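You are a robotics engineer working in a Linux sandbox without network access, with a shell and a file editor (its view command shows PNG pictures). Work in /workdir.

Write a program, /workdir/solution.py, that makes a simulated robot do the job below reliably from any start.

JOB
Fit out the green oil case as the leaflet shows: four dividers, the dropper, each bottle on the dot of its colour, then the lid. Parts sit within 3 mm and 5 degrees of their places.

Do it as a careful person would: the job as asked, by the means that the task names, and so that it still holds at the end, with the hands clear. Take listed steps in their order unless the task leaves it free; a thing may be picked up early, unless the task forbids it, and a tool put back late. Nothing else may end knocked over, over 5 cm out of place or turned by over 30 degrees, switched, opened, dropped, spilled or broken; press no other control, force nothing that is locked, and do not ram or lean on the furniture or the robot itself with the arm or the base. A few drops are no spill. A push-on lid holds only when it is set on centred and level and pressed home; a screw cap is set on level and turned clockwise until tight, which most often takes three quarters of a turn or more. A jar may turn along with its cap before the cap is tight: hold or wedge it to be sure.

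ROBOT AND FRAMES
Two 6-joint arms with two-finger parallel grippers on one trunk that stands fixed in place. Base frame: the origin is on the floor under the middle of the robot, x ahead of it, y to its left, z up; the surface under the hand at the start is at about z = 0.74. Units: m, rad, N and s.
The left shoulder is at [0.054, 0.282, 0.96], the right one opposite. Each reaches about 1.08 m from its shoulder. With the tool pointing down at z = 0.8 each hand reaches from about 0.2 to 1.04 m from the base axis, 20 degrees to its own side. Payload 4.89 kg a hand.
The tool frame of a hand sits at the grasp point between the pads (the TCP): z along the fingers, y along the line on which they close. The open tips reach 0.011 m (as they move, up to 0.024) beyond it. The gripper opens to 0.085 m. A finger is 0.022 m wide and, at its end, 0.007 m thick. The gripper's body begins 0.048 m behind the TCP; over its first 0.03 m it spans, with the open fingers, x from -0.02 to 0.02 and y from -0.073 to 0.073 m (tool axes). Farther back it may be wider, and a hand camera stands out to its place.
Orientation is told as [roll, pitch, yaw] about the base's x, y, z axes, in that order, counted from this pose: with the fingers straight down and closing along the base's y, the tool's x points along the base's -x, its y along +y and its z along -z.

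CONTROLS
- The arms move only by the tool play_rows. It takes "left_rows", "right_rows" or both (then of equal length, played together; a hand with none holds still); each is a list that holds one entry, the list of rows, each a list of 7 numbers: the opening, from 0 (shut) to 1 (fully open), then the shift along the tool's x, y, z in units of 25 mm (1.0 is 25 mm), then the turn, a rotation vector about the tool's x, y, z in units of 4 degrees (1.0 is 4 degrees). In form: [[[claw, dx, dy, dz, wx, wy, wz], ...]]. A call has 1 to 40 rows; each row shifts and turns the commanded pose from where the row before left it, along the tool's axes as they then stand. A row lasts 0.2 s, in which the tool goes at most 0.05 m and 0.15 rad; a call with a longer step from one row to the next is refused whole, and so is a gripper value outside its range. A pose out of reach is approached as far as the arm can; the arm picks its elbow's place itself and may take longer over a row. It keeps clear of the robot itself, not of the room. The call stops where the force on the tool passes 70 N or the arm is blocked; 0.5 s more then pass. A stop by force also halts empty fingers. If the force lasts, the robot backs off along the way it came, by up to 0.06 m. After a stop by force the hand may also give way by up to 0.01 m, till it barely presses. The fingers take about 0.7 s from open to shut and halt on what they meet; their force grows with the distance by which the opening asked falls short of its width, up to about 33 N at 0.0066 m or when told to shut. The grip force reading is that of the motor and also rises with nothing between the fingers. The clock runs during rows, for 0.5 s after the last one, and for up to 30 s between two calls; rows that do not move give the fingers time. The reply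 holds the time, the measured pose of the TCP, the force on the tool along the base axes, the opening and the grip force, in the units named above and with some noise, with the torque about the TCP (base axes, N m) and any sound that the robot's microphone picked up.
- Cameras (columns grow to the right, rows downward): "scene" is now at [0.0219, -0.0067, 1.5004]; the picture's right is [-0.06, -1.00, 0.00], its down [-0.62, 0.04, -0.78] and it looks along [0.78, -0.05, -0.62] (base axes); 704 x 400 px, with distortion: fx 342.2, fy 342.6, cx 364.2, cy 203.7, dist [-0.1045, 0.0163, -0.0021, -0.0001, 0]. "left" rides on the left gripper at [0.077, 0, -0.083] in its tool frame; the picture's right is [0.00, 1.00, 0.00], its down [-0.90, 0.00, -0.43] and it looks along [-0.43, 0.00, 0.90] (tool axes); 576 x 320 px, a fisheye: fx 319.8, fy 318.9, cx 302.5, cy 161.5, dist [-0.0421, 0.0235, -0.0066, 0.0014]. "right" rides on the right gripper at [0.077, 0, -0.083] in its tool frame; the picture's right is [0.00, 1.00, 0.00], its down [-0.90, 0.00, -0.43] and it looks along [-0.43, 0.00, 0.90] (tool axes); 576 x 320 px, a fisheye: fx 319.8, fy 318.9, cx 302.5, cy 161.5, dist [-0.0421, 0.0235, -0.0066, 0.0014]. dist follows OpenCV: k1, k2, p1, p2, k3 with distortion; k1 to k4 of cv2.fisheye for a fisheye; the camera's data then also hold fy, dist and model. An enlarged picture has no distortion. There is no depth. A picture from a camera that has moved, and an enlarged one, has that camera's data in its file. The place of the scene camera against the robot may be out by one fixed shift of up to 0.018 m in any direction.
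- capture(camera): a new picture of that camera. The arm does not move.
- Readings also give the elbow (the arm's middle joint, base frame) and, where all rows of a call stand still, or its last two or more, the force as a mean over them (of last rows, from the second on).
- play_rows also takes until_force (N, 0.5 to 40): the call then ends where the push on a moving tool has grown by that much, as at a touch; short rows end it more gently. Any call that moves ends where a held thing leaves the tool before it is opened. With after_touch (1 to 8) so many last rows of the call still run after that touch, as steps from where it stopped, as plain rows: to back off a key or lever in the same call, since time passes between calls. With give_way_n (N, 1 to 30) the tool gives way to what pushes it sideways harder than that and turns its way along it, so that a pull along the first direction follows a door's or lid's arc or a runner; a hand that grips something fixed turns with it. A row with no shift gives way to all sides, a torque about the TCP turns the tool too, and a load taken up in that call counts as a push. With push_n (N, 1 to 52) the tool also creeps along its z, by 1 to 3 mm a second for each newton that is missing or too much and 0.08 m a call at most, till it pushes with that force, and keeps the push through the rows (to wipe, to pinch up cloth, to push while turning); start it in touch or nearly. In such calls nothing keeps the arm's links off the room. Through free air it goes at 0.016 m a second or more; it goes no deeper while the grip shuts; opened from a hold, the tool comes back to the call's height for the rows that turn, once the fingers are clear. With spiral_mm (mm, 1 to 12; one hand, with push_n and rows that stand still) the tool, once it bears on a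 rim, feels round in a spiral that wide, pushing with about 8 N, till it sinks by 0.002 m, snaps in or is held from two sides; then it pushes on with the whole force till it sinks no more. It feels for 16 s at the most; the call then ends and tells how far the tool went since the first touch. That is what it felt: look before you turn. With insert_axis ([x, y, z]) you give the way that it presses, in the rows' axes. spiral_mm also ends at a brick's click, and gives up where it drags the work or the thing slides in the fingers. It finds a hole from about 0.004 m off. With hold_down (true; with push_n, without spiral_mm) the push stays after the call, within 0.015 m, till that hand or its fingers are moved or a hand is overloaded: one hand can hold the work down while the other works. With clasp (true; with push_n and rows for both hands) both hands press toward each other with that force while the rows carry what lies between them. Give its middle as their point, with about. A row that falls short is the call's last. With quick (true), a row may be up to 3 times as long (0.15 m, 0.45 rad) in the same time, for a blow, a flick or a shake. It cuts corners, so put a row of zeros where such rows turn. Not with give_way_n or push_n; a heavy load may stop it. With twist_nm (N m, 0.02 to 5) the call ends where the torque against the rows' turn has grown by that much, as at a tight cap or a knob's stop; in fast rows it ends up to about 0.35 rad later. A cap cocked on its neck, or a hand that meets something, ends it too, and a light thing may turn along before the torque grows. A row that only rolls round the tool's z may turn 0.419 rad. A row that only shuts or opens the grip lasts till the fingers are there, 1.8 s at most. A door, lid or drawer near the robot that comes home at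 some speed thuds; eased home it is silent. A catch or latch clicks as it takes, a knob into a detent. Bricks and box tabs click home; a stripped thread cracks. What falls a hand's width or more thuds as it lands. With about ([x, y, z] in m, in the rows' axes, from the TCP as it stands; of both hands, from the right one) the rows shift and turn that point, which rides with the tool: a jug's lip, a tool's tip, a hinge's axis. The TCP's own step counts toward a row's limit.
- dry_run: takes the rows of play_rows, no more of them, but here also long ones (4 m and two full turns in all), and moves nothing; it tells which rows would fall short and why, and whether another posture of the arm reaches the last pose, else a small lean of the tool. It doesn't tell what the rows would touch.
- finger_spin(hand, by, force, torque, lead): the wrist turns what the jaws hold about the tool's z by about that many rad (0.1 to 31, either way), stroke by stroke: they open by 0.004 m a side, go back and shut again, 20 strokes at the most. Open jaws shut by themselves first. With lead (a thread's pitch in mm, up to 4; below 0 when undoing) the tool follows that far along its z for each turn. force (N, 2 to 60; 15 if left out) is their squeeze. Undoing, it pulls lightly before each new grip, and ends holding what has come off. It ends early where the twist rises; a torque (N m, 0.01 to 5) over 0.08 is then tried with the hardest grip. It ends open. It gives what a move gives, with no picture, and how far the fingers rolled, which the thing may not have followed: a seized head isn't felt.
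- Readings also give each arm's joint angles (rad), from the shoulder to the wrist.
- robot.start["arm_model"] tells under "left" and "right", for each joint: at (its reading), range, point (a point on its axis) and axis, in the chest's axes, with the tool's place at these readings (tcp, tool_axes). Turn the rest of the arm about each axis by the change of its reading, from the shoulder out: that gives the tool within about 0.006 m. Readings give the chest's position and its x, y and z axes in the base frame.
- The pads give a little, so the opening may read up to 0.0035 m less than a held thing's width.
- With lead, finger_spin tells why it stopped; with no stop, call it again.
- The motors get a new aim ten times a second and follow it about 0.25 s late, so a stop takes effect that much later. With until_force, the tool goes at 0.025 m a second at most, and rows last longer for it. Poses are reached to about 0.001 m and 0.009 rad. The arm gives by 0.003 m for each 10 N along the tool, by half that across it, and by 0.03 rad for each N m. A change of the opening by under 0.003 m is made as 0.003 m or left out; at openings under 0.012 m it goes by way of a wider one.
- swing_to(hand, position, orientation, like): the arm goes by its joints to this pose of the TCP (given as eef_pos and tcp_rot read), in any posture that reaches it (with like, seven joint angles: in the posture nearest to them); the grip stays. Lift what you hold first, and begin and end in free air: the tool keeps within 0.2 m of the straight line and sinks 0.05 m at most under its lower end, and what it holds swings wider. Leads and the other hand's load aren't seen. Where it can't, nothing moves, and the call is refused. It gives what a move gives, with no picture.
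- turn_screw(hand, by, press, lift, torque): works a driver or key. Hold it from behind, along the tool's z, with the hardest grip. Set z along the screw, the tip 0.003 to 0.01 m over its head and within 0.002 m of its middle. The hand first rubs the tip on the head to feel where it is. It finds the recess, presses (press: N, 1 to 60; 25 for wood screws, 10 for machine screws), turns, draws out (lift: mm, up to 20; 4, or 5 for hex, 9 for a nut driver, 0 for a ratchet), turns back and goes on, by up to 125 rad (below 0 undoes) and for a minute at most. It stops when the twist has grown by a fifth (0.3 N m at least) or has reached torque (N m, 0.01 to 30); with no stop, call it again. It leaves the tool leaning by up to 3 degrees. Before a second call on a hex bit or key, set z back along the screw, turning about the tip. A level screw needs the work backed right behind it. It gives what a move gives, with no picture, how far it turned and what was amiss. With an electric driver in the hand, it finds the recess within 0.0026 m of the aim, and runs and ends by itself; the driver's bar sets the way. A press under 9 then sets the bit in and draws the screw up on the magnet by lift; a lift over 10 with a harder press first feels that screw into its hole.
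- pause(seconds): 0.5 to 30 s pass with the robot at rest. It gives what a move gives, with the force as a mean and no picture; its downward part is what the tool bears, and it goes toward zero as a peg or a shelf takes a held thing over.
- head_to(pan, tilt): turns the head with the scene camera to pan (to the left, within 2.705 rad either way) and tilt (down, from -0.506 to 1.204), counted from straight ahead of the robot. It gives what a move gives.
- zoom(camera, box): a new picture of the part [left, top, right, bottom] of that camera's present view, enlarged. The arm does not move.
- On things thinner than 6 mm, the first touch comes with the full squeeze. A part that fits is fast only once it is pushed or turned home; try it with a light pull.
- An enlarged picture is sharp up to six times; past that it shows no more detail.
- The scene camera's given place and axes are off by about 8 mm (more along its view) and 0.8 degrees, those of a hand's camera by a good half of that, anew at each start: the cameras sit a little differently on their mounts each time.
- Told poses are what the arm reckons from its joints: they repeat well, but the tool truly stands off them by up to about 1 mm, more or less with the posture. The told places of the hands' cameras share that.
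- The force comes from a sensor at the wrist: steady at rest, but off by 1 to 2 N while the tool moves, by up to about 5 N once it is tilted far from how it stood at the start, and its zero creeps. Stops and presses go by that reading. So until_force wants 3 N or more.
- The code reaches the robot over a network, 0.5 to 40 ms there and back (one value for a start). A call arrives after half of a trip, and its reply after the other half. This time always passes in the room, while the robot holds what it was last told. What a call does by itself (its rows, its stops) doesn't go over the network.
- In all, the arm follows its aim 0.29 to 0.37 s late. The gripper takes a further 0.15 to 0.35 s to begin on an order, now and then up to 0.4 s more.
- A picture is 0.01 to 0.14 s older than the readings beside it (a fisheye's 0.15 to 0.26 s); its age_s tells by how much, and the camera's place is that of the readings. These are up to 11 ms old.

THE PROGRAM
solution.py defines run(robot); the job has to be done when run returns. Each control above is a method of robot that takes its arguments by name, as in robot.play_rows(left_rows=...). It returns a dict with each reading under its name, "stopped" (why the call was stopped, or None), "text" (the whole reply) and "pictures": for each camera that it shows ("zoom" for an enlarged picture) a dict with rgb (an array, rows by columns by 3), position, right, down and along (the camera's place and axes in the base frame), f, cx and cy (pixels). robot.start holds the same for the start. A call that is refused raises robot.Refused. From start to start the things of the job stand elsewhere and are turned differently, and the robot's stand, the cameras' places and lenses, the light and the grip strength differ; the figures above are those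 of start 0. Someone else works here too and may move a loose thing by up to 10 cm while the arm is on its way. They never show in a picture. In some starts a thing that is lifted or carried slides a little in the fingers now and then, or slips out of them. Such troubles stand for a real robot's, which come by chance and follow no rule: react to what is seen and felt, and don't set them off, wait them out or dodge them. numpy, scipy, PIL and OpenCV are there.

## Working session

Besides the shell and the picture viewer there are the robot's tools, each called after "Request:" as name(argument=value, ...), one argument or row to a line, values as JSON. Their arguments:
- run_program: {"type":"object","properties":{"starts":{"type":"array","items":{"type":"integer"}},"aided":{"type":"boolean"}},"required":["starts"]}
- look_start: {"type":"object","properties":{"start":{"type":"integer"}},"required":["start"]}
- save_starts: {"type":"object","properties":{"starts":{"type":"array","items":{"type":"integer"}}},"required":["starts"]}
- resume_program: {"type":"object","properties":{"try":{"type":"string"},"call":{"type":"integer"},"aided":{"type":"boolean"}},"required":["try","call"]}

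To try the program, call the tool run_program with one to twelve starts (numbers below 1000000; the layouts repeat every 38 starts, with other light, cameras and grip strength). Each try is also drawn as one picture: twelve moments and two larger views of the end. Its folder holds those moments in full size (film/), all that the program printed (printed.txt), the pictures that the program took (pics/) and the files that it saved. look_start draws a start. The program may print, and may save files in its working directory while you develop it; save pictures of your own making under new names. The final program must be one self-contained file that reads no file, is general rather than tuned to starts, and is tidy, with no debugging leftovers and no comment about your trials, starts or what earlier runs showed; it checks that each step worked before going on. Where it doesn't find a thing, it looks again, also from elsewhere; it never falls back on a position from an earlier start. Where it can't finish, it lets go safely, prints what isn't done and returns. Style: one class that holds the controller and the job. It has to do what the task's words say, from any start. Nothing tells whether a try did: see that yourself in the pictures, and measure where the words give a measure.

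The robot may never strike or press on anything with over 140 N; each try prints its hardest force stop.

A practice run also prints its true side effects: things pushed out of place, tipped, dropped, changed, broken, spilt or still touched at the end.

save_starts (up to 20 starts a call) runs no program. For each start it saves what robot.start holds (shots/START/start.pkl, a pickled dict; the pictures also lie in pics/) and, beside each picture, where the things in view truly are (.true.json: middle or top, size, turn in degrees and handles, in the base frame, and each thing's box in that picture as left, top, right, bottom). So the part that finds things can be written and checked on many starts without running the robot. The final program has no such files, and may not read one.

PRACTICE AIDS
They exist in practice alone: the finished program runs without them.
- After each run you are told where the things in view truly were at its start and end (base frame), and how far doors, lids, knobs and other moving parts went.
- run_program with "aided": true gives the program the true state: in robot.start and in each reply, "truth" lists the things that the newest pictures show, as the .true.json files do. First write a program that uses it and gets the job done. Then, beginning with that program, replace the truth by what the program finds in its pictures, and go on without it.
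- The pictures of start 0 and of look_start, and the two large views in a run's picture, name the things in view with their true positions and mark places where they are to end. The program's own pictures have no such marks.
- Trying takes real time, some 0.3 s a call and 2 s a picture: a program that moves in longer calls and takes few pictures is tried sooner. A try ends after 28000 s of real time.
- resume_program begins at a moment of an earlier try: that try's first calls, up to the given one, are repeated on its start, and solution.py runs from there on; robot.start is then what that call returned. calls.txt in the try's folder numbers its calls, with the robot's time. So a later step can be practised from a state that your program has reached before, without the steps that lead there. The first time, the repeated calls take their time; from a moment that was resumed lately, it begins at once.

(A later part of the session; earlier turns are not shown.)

View /workdir/view/a.png

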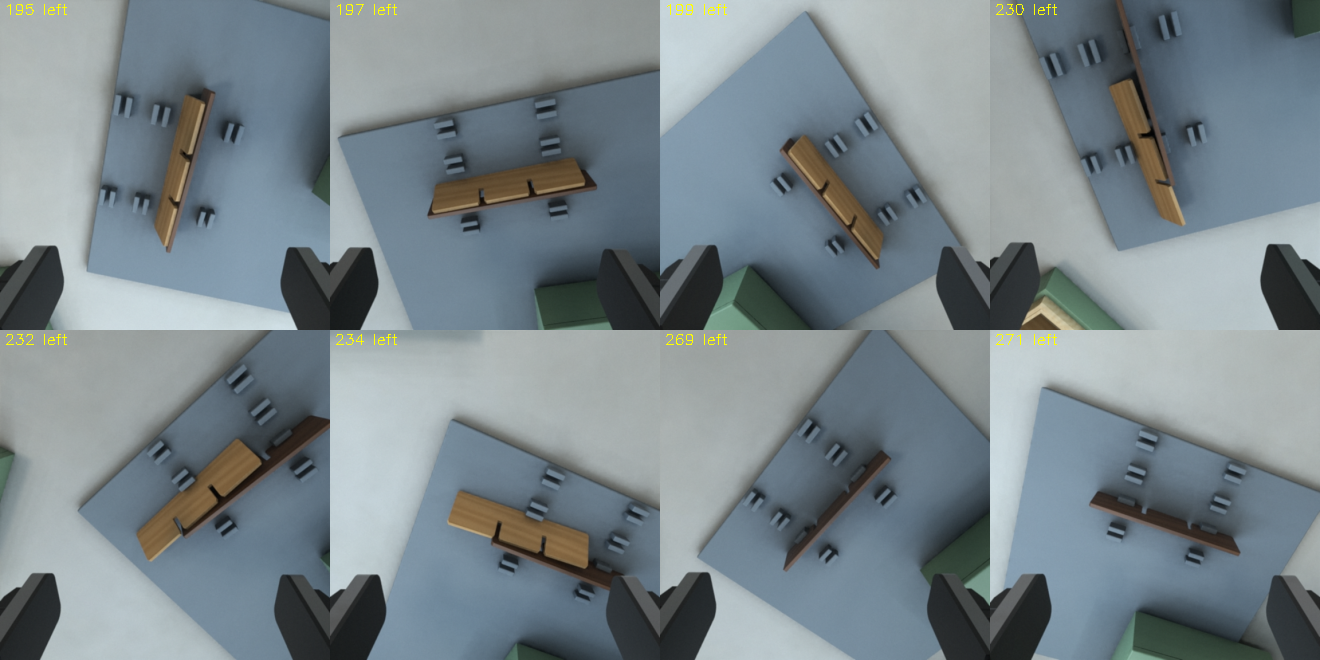

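```bash
cd /workdir/dev; wc -l src/*; cat src/f3_act.py
```

```text
  159 src/a_geo.py
  114 src/b_models.py
  357 src/c_vision.py
  122 src/d1_things.py
  122 src/d2_arm.py
  224 src/e_ctl.py
  260 src/f1_see.py
  147 src/f2_plan.py
  318 src/f3_act.py
    4 src/g_run.py
 1827 total

    # ------------------------------------------------------------ taking and leaving

    def lower(self, hand, goal, beyond=0.0, force=7):
        """Lets the tool down to a pose and `beyond`, or until it touches; tells how far short of the pose it is."""
        self.slide(hand, raised(goal, -beyond), 0.02, until_force=force)
        return self.tool(hand)[2, 3] - goal[2, 3]

    def align_above(self, hand, goal, height):
        self.lower(hand, raised(goal, height))
        self.align(hand, raised(goal, self.tool(hand)[2, 3] - goal[2, 3]))

    def rise(self, hand, height=HOVER):
        self.slide(hand, raised(self.aim[hand], height), 0.02)

    def hold(self, hand, thing):
        thing.in_hand, thing.gripped, thing.in_case = inv(self.tool(hand)) @ thing.pose, self.width(hand), None
        thing.hung = self.tool(hand)[2, :3]
        self.held[hand] = thing

    def release(self, hand, opening):
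        self.held[hand].info = belief((2, 2, 1), 2)
        self.held[hand] = None
        self.set_fingers(hand, opening)

    def take(self, thing, way):
        """Picks a thing up, after a last look from right above it."""
        hand, hold = way.hand, inv(thing.pose) @ way.tool
        self.opening[hand] = way.opening
        self.travel(hand, raised(way.tool, HOVER))
        views = [self.look(hand, ring(carry(thing.pose, thing.middle), thing.size + 0.02))]
        if not self.track(thing, views).good:
            self.search(thing, views)
            raise Trouble(f"the {thing.name} is not where it was")
        goal = thing.pose @ hold
        self.slide(hand, raised(goal, HOVER), rest=0)
        self.align_above(hand, goal, 0.015)
        if self.lower(hand, goal, way.grip.grope) < 2.5 * MM:
            self.set_fingers(hand, 0)
            width = self.width(hand)
            by_faces = thing.model.plain and not way.grip.grope
            if width > 1.5 * MM and (way.grip.grope or abs(width - (3 * MM if by_faces else way.grip.width)) < 3 * MM):
                self.hold(hand, thing)
                if by_faces:
                    thing.in_hand = righted(thing.in_hand)
                elif thing.model.plain:
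                    thing.gripped = max(width, 7 * MM)
                return self.rise(hand)
            self.set_fingers(hand, way.opening)
        self.rise(hand)
        raise Trouble(f"the fingers did not get hold of the {thing.name}")

    def measure_held(self, hand, views):
        """Finds out how the held thing really sits in the fingers, as far as the views show it."""
        thing, tool = self.held[hand], self.tool(hand)
        play = inv(belief((0.9, 0.9, 0.9), (1.5, 3, 3), tool))
        for down in (Z, tool[:3, :3] @ thing.hung):
            play[:3, :3] += np.outer(down, down) * (1.8 * MM) ** 2
        pinch, lever = tool @ frame(0.016 * Z), np.eye(6)
        lever[:3, 3:] = np.cross((thing.pose - pinch)[:3, 3], np.eye(3))
        trust = inv(lever @ play @ lever.T)
        starts = [self.measure(thing, thing.pose, trust, some, 6 * MM).pose for some in (views, views[:1], views[1:])]
        fit = max((self.measure(thing, thing.pose, trust, views, 2 * MM, start=start) for start in starts), key=lambda fit: fit.clarity)
        if not fit.good or fit.support < 0.65:
            cells = [unexplained(thing.model, view, []) for view in views]
            swung = pinch @ frame(R=turn(Y * np.linspace(-45, 45, 31)[:, None] * DEG)) @ inv(pinch) @ thing.pose
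            poses = np.concatenate([raised(swung, slip * MM) for slip in (-8, -4, 0, 4, 8)])
            order = np.argsort(-rough_score(thing.model, poses, views, cells, 2.5 * MM, 200))
            fits = [self.measure(thing, pose, trust, views, 6 * MM) for pose in poses[order[:4]]]
            fit = max([fit] + [other for other in fits if other.support > 0.65], key=lambda fit: fit.merit)
        if fit.good:
            thing.in_hand = inv(tool) @ fit.pose
            self.note(thing, fit.pose)
        return fit.good

    def hand_over(self, giver):
        """Passes a divider that is held by its edges to the other hand, which takes it by its faces."""
        thing, taker = self.held[giver], OTHER[giver]
        slant, back = turn(X * INWARD[taker] * 45 * DEG), frame(-0.07 * Z)
        choices = []
        for yaw, first, second, way in product((0, -20, 20), thing.symmetry, thing.symmetry, thing.grips[:3]):
            pose, hold = frame((0.62, 0, 0.92), turn(Z * yaw * DEG) @ slant) @ first, second @ way.tool
            q = np.array([joints(giver, pose @ inv(thing.in_hand)), joints(taker, pose @ hold)])
            if reachable(q).all() and abs(hold - inv(thing.in_hand))[0, 3] > 0.024:
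                choices.append((abs(q[:, 3:]).sum() + abs(yaw) / 20 + 100 * abs(hold[0, 3]), pose, hold))
        if not choices:
            raise Trouble(f"the {thing.name} cannot be passed to the other hand")
        _, pose, hold = min(choices, key=lambda choice: choice[0])
        self.travel(giver, pose @ inv(thing.in_hand))
        if not self.measure_held(giver, self.look_at([thing], giver, "scene")):
            raise Trouble(f"the {thing.name} is not in the fingers as it should be")
        self.opening[taker] = 0.02
        try:
            self.travel(taker, thing.pose @ hold @ back)
            self.measure_held(giver, self.look_at([thing], taker, "scene"))
            self.slide(taker, thing.pose @ hold @ back, rest=0)
            self.slide(taker, thing.pose @ hold, 0.02, until_force=7)
            self.set_fingers(taker, 0)
            if self.held[giver] is not thing or not 1.5 * MM < self.width(taker) < 5 * MM:
                raise Trouble(f"the other hand did not get hold of the {thing.name}")
            self.release(giver, 0.045)
            self.hold(taker, thing)
        finally:
            empty = giver if self.held[taker] is thing else taker
            self.set_fingers(empty, 0.045 if empty == giver else 0.02)
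            self.slide(empty, self.aim[empty] @ back)
            self.park(empty)
        return taker

    def hover(self, hand):
        """Brings the held part over its seat, by what the cameras show there."""
        thing, way = self.held[hand], None
        for _ in range(5):
            way, before = self.way_down(hand, self.case.pose @ thing.seat, self.surroundings(thing), way is not None), way
            if way.cost == np.inf:
                raise Trouble(f"there is no room to set the {thing.name} down in this grip")
            above = raised(way.tool, HOVER)
            if before is not None and self.is_at(hand, above, 7):
                self.slide(hand, above)
                return way
            self.travel(hand, above)
            own, scene = self.look_at([thing, self.case], hand, "scene")
            if thing is not self.lid and self.track(self.case, [own]).good:
                self.tie_scene(scene)
            elif not self.track(self.case, [scene]).good:
                self.inspect(self.case)
                way = None
                continue
            self.measure_held(hand, [own, scene])
        raise Trouble(f"the {thing.name} could not be brought over its place")

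    def seat(self, hand, scatter):
        """Lets the held part down into its seat until it bears there, and draws the hand away."""
        thing = self.held[hand]
        way = self.hover(hand)
        target = nudged(way.tool, self.rng.normal(0, scatter, 6) * (MM, MM, 0, 0, 0, 0.7 * DEG))
        self.align_above(hand, target, 0.045)
        short = self.lower(hand, target, 7 * MM)
        if thing is self.lid and short < 12 * MM:
            short = min(short, max(self.lower(hand, target, 15 * MM, 30), 0))
        if abs(short) > 4.5 * MM:
            self.rise(hand, HOVER - short)
            raise Trouble(f"the {thing.name} came to a stop {short / MM:.0f} mm above its seat")
        self.note(thing, way.tool @ thing.in_hand)
        self.release(hand, way.opening)
        self.rise(hand)

    def leave(self, hand, way):
        """Lets the held thing down onto the table and draws the hand away."""
        self.travel(hand, raised(way.tool, HOVER))
        short = self.lower(hand, way.tool, 0.015)
        if short > 0.012:
            self.rise(hand, HOVER - short)
            raise Trouble(f"something is in the way of the {self.held[hand].name}")
        self.release(hand, way.opening)
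        self.rise(hand)

    def put_down(self, hand):
        """Gets rid of what the hand holds at a free place: in a resting pose if the grip allows, else as it hangs."""
        thing = self.held[hand]
        around, poses = self.surroundings(thing), self.resting_poses(thing)
        way = min((self.way_down(hand, pose, around) for pose in poses), key=lambda way: way.cost)
        if way.cost == np.inf:
            spot = self.free_spot(thing, (0.64, -0.24 * INWARD[hand]), 0.05)
            tool = frame(R=turn(X * INWARD[hand] * 30 * DEG * thing.model.plain) @ DOWN)
            way.tool = laid(thing, spot, (tool @ thing.in_hand)[:3, :3]) @ inv(thing.in_hand)
            way.opening, thing.lost = thing.gripped + 0.02, thing.lost + 1
        self.leave(hand, way)

    def push(self, thing):
        """Shoves a thing that cannot be gripped where it lies toward free room."""
        push = self.plan_push(thing)
        hand = push.hand
        self.opening[hand] = 0
        self.travel(hand, raised(push.tool, 0.04))
        if self.lower(hand, push.tool, 0.0, 5) > 0:
            self.rise(hand, MM)
        self.slide(hand, frame(push.way) @ self.aim[hand], 0.01, until_force=15)
        self.rise(hand, 0.04)
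        self.note(thing, push.outcome)
        thing.lost += 1

    def shift(self, thing, move):
        """Carries out a planned move; tells which hand ended it. A grip that fails is less liked from then on."""
        hand = move.take.hand
        move.take.grip.cost += 30
        self.take(thing, move.take)
        if thing.model.plain and thing.gripped > 6 * MM:
            hand = self.hand_over(hand)
        if move.goal is not None:
            way = self.way_down(hand, move.goal, self.surroundings(thing))
            if way.cost == np.inf:
                raise Trouble(f"there is no room to set the {thing.name} down in this grip")
            self.leave(hand, way)
        for attempt in range(3) if move.goal is None else ():
            try:
                self.seat(hand, 0.8 * np.sqrt(attempt))
                break
            except Trouble:
                if self.held[hand] is None or attempt == 2:
                    raise
        move.take.grip.cost -= 30
        return hand

    # ------------------------------------------------------------ the job

    def check(self, part, views):
        """Tells, and notes, whether the views show a part in its seat."""
        seat = self.case.pose @ part.seat
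        fit = self.measure(part, seat, belief(3, 2) if part is self.lid else belief((2, 2, 0.3), 0.7), views, 5 * MM)
        fit.pose = raised(fit.pose, max(seat[2, 3] - fit.pose[2, 3], 0))
        shift, tilt = deviation(part, fit.pose, seat)
        seated = fit.good and shift < (2.3 if part.tries < 4 and part.in_case is None else 2.9) * MM and tilt < 3.5 * DEG
        part.in_case = inv(self.case.pose) @ fit.pose if seated else None
        if fit.good:
            part.pose, part.info = fit.pose, fit.info
        return seated

    def audit(self, parts, hand):
        """Looks at the case from two sides and checks that these parts are in their seats."""
        for _ in range(2):
            views = self.views_of(hand, carry(self.case.pose, self.case.middle) + 0.02 * Z, 0.11, (-35, 35))
            if self.track(self.case, views).good or parts[0] is self.lid:
                return all([self.check(part, views) for part in parts])
            self.inspect(self.case)
        raise Trouble("the case could not be measured")

    def bring_case(self):
        """Lifts the case to the front of the table if both hands cannot work in it where it stands."""
        case = self.case
        if not case.found:
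            self.find(case)
        if max(norm((carry(case.pose, case.middle) - SHOULDER[hand])[:2]) for hand in HANDS) < 0.79:
            return True
        self.inspect(case)
        # Set askew, it does not show its dividers edge-on to the scene camera.
        skew = (np.arctan2(case.pose[1, 0], case.pose[0, 0]) / DEG + 45) % 90 - 45
        askew = turn(Z * np.sign(skew) * max(20 - abs(skew), 0) * DEG) @ levelled(case.pose)[:3, :3]
        goal = laid(case, self.free_spot(case, (0.63, 0), 0.035), askew)
        move = self.best_move(case, case.pose, goal, self.surroundings(case))
        if move.cost == np.inf:
            raise Trouble("the case cannot be taken up")
        self.shift(case, move)
        self.inspect(case)
        return True

    def install(self, part):
        """Makes one move that brings a part nearer to its seat."""
        self.inspect(part)
        move = self.plan(part)
        obstacle = self.obstacle(part, move.cost) if move.cost > 350 else None
        if obstacle is not None:
            self.inspect(obstacle)
            part, move = obstacle, self.plan_aside(obstacle)
        if move.cost == np.inf:
            return self.push(part)
        hand = self.shift(part, move)
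        if move.goal is None:
            views = [] if part is self.lid else self.look_at([self.case], hand, "scene")
            if not (views and self.track(self.case, views).good and self.check(part, views)):
                self.audit([part], hand)

    def next_part(self):
        """The part whose turn it is; within a step, a stubborn one lets the others go first."""
        for step in self.steps:
            waiting = [part for part in step if part.in_case is None]
            if waiting:
                return min(waiting, key=lambda part: part.tries // 4)
        return None

    def attempt(self, action, *arguments):
        """Runs an action, with empty hands before and after; tells what it returned, or None after a trouble."""
        try:
            self.empty_hands()
            return action(*arguments)
        except Trouble as trouble:
            self.trouble = trouble
            return None

    def empty_hands(self):
        for hand in HANDS:
            if self.held[hand] is not None:
                self.put_down(hand)

    def close_case(self):
        """Puts the lid on, once all that goes under it is seen to be in place."""
        if not self.lid.found:
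            self.find(self.lid)
        if norm(self.lid.pose[:2, 3] - self.case.pose[:2, 3]) > 0.15:
            if not self.audit([self.dropper] + self.bottles, "left"):
                return
            self.tie_scene(*self.look_at([self.case], "scene"))
        self.install(self.lid)

    def fit_out(self):
        if not any(self.attempt(self.survey) for _ in range(3)):
            return
        for thing in self.parts:
            if not thing.found:
                self.attempt(self.find, thing)
        any(self.attempt(self.bring_case) for _ in range(5))
        while (part := self.next_part()) is not None and part.tries < 14:
            part.tries += 1
            if part is self.lid:
                self.attempt(self.close_case)
            else:
                self.attempt(self.install, part)

    def work(self):
        """Does the job, clears the hands, and prints what is left undone."""
        try:
            self.fit_out()
        finally:
            for hand in HANDS * 2:
                if self.held[hand] is not None or self.tool(hand)[0, 3] > 0.4:
                    self.attempt(self.park, hand)
            undone = [part.name for part in self.parts if part.in_case is None]
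            print(f"Not in place: {', '.join(undone)}. Last trouble: {self.trouble}." if undone else "The case is fitted out and closed.")
```

```bash
cd /workdir/dev; cat src/f1_see.py
```

```text
    def views_of(self, hand, point, radius, yaws, slant=22.0):
        """Pictures of a spot on the table from several sides."""
        return [self.look(hand, ring(point, radius)) for yaw in yaws if self.peer(hand, point, 0.1 + 1.2 * radius, yaw, slant)]

    def table_views(self):
        """The whole table through the scene camera, with both arms out of the way."""
        for hand in HANDS:
            if self.tool(hand)[0, 3] > 0.4:
                self.park(hand)
        tiles = [box(xs, ys, (740, 790)) for xs in ((480, 790), (780, 1130)) for ys in ((-20, 560), (-560, 20))]
        return [self.look("scene", tile * MM) for tile in tiles]

    def overviews(self, hand):
        """One half of the table through that side's hand camera."""
        spots = ((0.93, 0.2, 20), (0.95, 0.4, -20), (0.7, 0.38, -10), (0.7, 0.15, 10))
        return [view for x, y, yaw in spots
                for view in self.views_of(hand, np.array([x, -y * INWARD[hand], TABLE + 0.02]), 0.22, [yaw * INWARD[hand]], 15)]

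    # ------------------------------------------------------------ finding things

    def note(self, thing, pose):
        """Records where a thing is; what sits in the case goes along with it."""
        thing.pose, thing.found = pose, True
        for part in self.parts if thing is self.case else ():
            if part.in_case is not None:
                part.pose = pose @ part.in_case

    def others(self, thing):
        """The other known things that rest on the table."""
        return [other for other in self.things if other.found and all(other is not t for t in (thing, *self.held.values()))]

    def neighbours(self, thing, gap):
        """The things near this one that are not seated in the case."""
        return [other for other in self.others(thing) if other.in_case is None
                and norm(other.pose[:2, 3] - thing.pose[:2, 3]) < gap + thing.size + other.size]

    def measure(self, thing, guess, trust, views, reach, lit=False, start=None):
        """Fits a thing's model to the views and tells whether edges and colours bear the fit out.

        With `lit` the colours have to be those of the open table, not of the shade of the case or the hand.
        """
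        blockers, filled = [GROUND], False
        for other in self.others(thing):
            rides = thing is self.case and other.in_case is not None
            pose, filled = guess @ other.in_case if rides else other.pose, filled or rides
            if norm(pose[:3, 3] - guess[:3, 3]) < 0.05 + other.size + thing.size:
                blockers.append((other.model.solids, pose, 0.7 * MM))
        fit = fit_edges(thing.model, guess, trust, views, blockers, reach, start)
        if filled or (thing is not self.case and self.case.found):
            blockers.append((SHADE, fit.pose if filled else self.case.pose, 0.0))
        fit.colour, fit.even = agreement(thing.model, fit.pose, views, blockers, self.likely if lit else self.likely_in_shade)
        fit.good = fit.count >= 25 and fit.support > 0.4 and fit.colour > 0.5 and fit.support * fit.colour > 0.28
        fit.merit = fit.support * fit.colour * fit.count ** 0.25
        return fit

    def track(self, thing, views):
        """Refines a thing's pose, if it is still where it was."""
        drift = belief((2, 2, 0.1), (0.05, 0.05, 1)) if thing.flat else belief((2, 2, 0.5), (1, 1, 2))
        fit = self.measure(thing, thing.pose, inv(inv(thing.info) + inv(drift)), views, 5 * MM)
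        if fit.good:
            thing.info = fit.info
            self.note(thing, fit.pose)
        return fit

    def best_fit(self, thing, views, guesses=()):
        """Looks for a thing all over these views, and at some guessed poses."""
        cells = [unexplained(thing.model, view, self.others(thing)) for view in views]
        bases = (0,) if thing.flat else (0, 8, 8, 16)
        starts = [(seeds(thing.model, (tilt,), thing.swing, bases, views, cells, self.rng, 2000), thing.freedom, cells)
                  for tilt in thing.tilts]
        if thing.lost and not thing.flat:
            starts += self.tumbles(thing, views, cells)
        likeliest = [pair for poses, freedom, cells in starts if len(poses)
                     for pair in zip(*climb(thing.model, poses, freedom, views, cells, self.rng))]
        likeliest.sort(key=lambda pair: -pair[1])
        fits = [self.loose_fit(thing, pose, views) for pose in guesses]
        for rank, (pose, score) in enumerate(likeliest[:10]):
            if not any(fit.good for fit in fits) or (rank < 3 + len(starts) and score > 0.6 * likeliest[0][1]):
                fits.append(self.loose_fit(thing, pose, views))
        if fits and (thing.size > 0.1 or thing.lost):
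            fits += [self.loose_fit(thing, pose, views) for pose in lookalikes(thing, max(fits, key=lambda fit: fit.merit).pose, views)]
        return max((fit for fit in fits if fit.good), key=lambda fit: fit.merit, default=None)

    def tumbles(self, thing, views, cells):
        """Ways in which a thing may have come to lie after a fall, with the freedom and the pixels to judge them by.

        In the case, a divider looks like the wood around it, so there all pixels count.
        """
        heights, freedom = widened(self.relief(thing), 1.5 * MM), np.maximum(thing.freedom, np.repeat((5 * MM, 12 * DEG), 3))
        tilts = (0, 15) if thing is self.lid else range(0, 181, 15)
        starts = [(seeds(thing.model, tilts, 180, (0, 8, 16), views, cells, self.rng, 3000), cells)]
        if self.case.found:
            cells = [unexplained(thing.model, view, [t for t in self.others(thing) if t is not self.case]) for view in views]
            count = 6000
            R = turn(Z * self.rng.uniform(0, 2 * np.pi, (count, 1))) @ turn(X * self.rng.choice(tilts, (count, 1)) * DEG)
            starts.append((frame(carry(self.case.pose, self.case.middle + self.rng.normal(0, 0.04, (count, 3))), R), cells))
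        return [(settled(thing, poses, heights, self.rng), freedom, cells) for poses, cells in starts if len(poses)]

    def loose_fit(self, thing, guess, views):
        """A fit from a rough guess; it only counts where the thing can really be."""
        reach = (5 + 50 * thing.size) * MM
        if thing.flat:
            fit = self.measure(thing, levelled(guess), belief((15, 15, 0.5), (0.2, 0.2, 5)), views, reach, True)
        else:
            lit = not self.case.found or norm((guess[:3, 3] - carry(self.case.pose, self.case.middle))[:2]) > 0.085
            fit = self.measure(thing, guess, belief((8, 8, 4), 8), views, reach, lit)
            corners = carry(fit.pose, thing.model.corners)
            on_mat = np.any([(abs(carry(inv(mat.pose), corners) - mat.middle)[:, :2] < 0.11).all(1)
                             for mat in (self.tray, self.rack) if mat.found], 0)
            fit.good &= (corners[:, 2] - 8 * MM * on_mat).min() > TABLE - 5 * MM
            fit.pose = raised(fit.pose, max(0, TABLE - corners[:, 2].min()))
            if thing.lost:
                ground = widened(relief(self.others(thing)), 4 * MM)
                fit.good &= headroom([ground], fit.pose[None], thing.model.points[:400])[0, 0] < 0.01
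        if thing.model.plain:
            fit.merit *= fit.even
            fit.good &= fit.support * fit.colour * fit.even > 0.42
        taken = [other.pose for other in self.others(thing) if not other.flat] + thing.mirages
        fit.merit *= 0.5 ** sum(norm(pose[:3, 3] - fit.pose[:3, 3]) < 0.012 for pose in taken)
        fit.good &= in_work_area(fit.pose)
        fit.good &= thing is self.leaflet or any(in_picture(view, project(view, carry(fit.pose, thing.middle))[0]) for view in views)
        return fit

    def search(self, thing, views, guesses=(), support=0.0):
        """Finds a thing afresh in these views, or marks it as lost."""
        fit = self.best_fit(thing, views, guesses)
        thing.found = fit is not None and fit.support > support
        if thing.found:
            thing.info = fit.info
            self.note(thing, fit.pose)
        return thing.found

    def follow(self, things, views):
        """Keeps up with those of these things that the views show; returns the ones that have gone."""
        gone = []
        for thing, fit in [(thing, self.track(thing, views)) for thing in things]:
            if fit.count > 100 and not fit.good and not self.search(thing, views, [thing.pose], 0.6):
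                thing.found = True
                gone.append(thing)
        return gone

    def sweeps(self, thing):
        """Ever wider looks for a lost thing, each with the support that a find in it needs."""
        if thing.pose is not None and not any(pose is thing.pose for pose in thing.mirages[1:]):
            spot = np.r_[thing.pose[:2, 3], TABLE + 0.02]
            yield self.views_of(self.nearest_hand(spot), spot, 0.12 + thing.size, (-40, 40), 15), 0.55
        views = self.table_views()
        if len(thing.mirages) < 2:
            yield views, 0.6
        yield views + self.overviews("left") + self.overviews("right"), 0.0

    def find(self, thing):
        """Looks for a thing that is not where it was: first round that place, then everywhere."""
        thing.lost += 1
        for views, support in self.sweeps(thing):
            self.follow([other for other in self.others(thing) if other.size > 0.1], views)
            seats = [self.case.pose @ thing.seat] if thing.seat is not None and self.case.found else []
            if self.search(thing, views, seats, support):
                return
        raise Trouble(f"the {thing.name} is nowhere to be seen")

    def nearest_hand(self, point):
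        """The hand to look at a point with: one that holds something, else the nearer, favouring one that is out."""
        return min(HANDS, key=lambda hand: norm(point - SHOULDER[hand]) - 0.08 * (self.tool(hand)[0, 3] > 0.4)
                   - (self.held[hand] is not None))

    def inspect(self, thing):
        """Measures a thing and its neighbours from close by."""
        for _ in range(3):
            if not thing.found:
                self.find(thing)
            spot, yaw = carry(thing.pose, thing.middle), self.rng.uniform(-10, 10) * min(thing.tries, 3)
            yaws = (-65, 0, 65) if thing.lost else (-35, 35)
            views = self.views_of(self.nearest_hand(spot), spot, 0.05 + thing.size, np.add(yaws, yaw))
            if not self.search(thing, views, [thing.pose], max(0.6 - 0.02 * len(thing.mirages), 0.48)):
                thing.mirages.append(thing.pose)
                continue
            for other in self.follow(self.neighbours(thing, 0.03), views):
                if other.grips:
                    self.find(other)
            if norm(carry(thing.pose, thing.middle) - spot) < 0.03:
                thing.mirages.clear()
                return
        raise Trouble(f"the {thing.name} could not be measured")

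    def calibrate_hand(self, hand):
        """Finds out how a hand's camera sits, from views of the case from all sides."""
        side, case = INWARD[hand], self.case
        for _ in range(3):
            if not case.found:
                self.find(case)
            middle, views = carry(case.pose, case.middle), []
            for distance, yaw, slant, aside in ((0.36, 0, 25, 0), (0.24, -60 * side, 20, 0), (0.24, 0, 25, 0.09),
                                                (0.24, 0, 25, -0.09), (0.24, 70 * side, 20, 0)):
                if self.peer(hand, middle, distance, yaw, slant, aside):
                    views.append(self.look(hand, ring(middle, 0.5 * distance)))
            poses = [climb(case.model, case.pose[None], case.freedom + 6 * MM * np.eye(6)[2], [view],
                           [unexplained(case.model, view, [])], self.rng)[0][0] for view in views]
            fits = [self.measure(case, pose, belief(8, (1, 1, 3)), [view], 8 * MM) for pose, view in zip(poses, views)]
            for _ in range(3):
                sightings = [(view, fit.marks[0], levelled(case.pose)) for view, fit in zip(views, fits) if fit.good]
                if len(sightings) < 3:
                    break
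                self.correction[hand], step = camera_error(sightings, belief((40, 40, 0.05), (0.03, 0.03, 5)))
                case.pose, case.info = nudged(levelled(case.pose), step), belief(0.5, 0.2)
                for view in views:
                    self.correct(view)
                fits = [self.measure(case, case.pose, belief(2, 0.4), [view], 4 * MM) for view in views]
            else:
                if all(fit.good and deviation(case, fit.pose, case.pose)[0] < 1.5 * MM for fit in fits):
                    return views
            self.correction[hand], case.found = np.eye(4), False
        raise Trouble(f"the {hand} camera could not be calibrated")

    def calibrate_scene(self, views):
        """Finds out how the scene camera sits: first by the case, then by all that the hands have measured."""
        for things in ([self.case], [thing for thing in self.others(None) if thing.flat]):
            sightings = []
            for thing in things:
                fit = (self.best_fit(thing, views) if len(things) == 1
                       else self.measure(thing, thing.pose, belief(6, 0.5), views, 8 * MM))
                if fit and fit.good:
                    sightings += [(view, marks, levelled(thing.pose)) for view, marks in zip(views, fit.marks) if marks]
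            if sightings:
                self.correction["scene"], _ = camera_error(sightings, belief(0.01, 0.01))
            for view in views:
                self.correct(view)

    def tie_scene(self, view):
        """Shifts the scene camera so that it shows the case just where a hand's camera has seen it."""
        fit = self.measure(self.case, self.case.pose, belief((3, 3, 0.1), 0.1), [view], 4 * MM)
        if fit.good:
            self.correction["scene"] = frame(self.case.pose[:3, 3] - fit.pose[:3, 3]) @ self.correction["scene"]
            self.correct(view)

    def survey(self):
        """Calibrates the cameras and finds every thing on the table."""
        for hand in HANDS:
            self.park(hand)
        self.state = self.robot.head_to(pan=0, tilt=0.7)
        self.lens["scene"] = self.robot.capture(camera="scene")["pictures"]["scene"]
        views = [self.look("scene", box((650, 1100), (-300, 300), (740, 800)) * MM)]
        for thing in (self.leaflet, self.case):
            if not self.search(thing, views):
                self.search(thing, self.table_views())
        left, right = (self.calibrate_hand(hand)[:1] + self.overviews(hand) for hand in HANDS)
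        views = left + right
        for thing, side in ((self.leaflet, views), (self.lid, left), (self.tray, right)):
            if not self.search(thing, side, [thing.pose] * thing.found):
                self.search(thing, views)
        scene = self.table_views()
        self.calibrate_scene(scene)
        filled = self.best_fit(new_thing("rack", rack_parts(True), 4, (30, 30, 0, 0, 0, 12), swing=45), left + scene)
        for thing, slot in zip([self.rack] + self.dividers, [np.eye(4)] + SLOTS) if filled else ():
            thing.pose, thing.info, thing.found = filled.pose @ slot, belief(1, 0.5), True
        for thing in sorted(self.bottles, key=lambda bottle: "white" in bottle.name):
            self.search(thing, views + scene)
        self.search(self.dropper, views + scene, [self.tray.pose @ saddle for saddle in SADDLES if self.tray.found])
        return True
```

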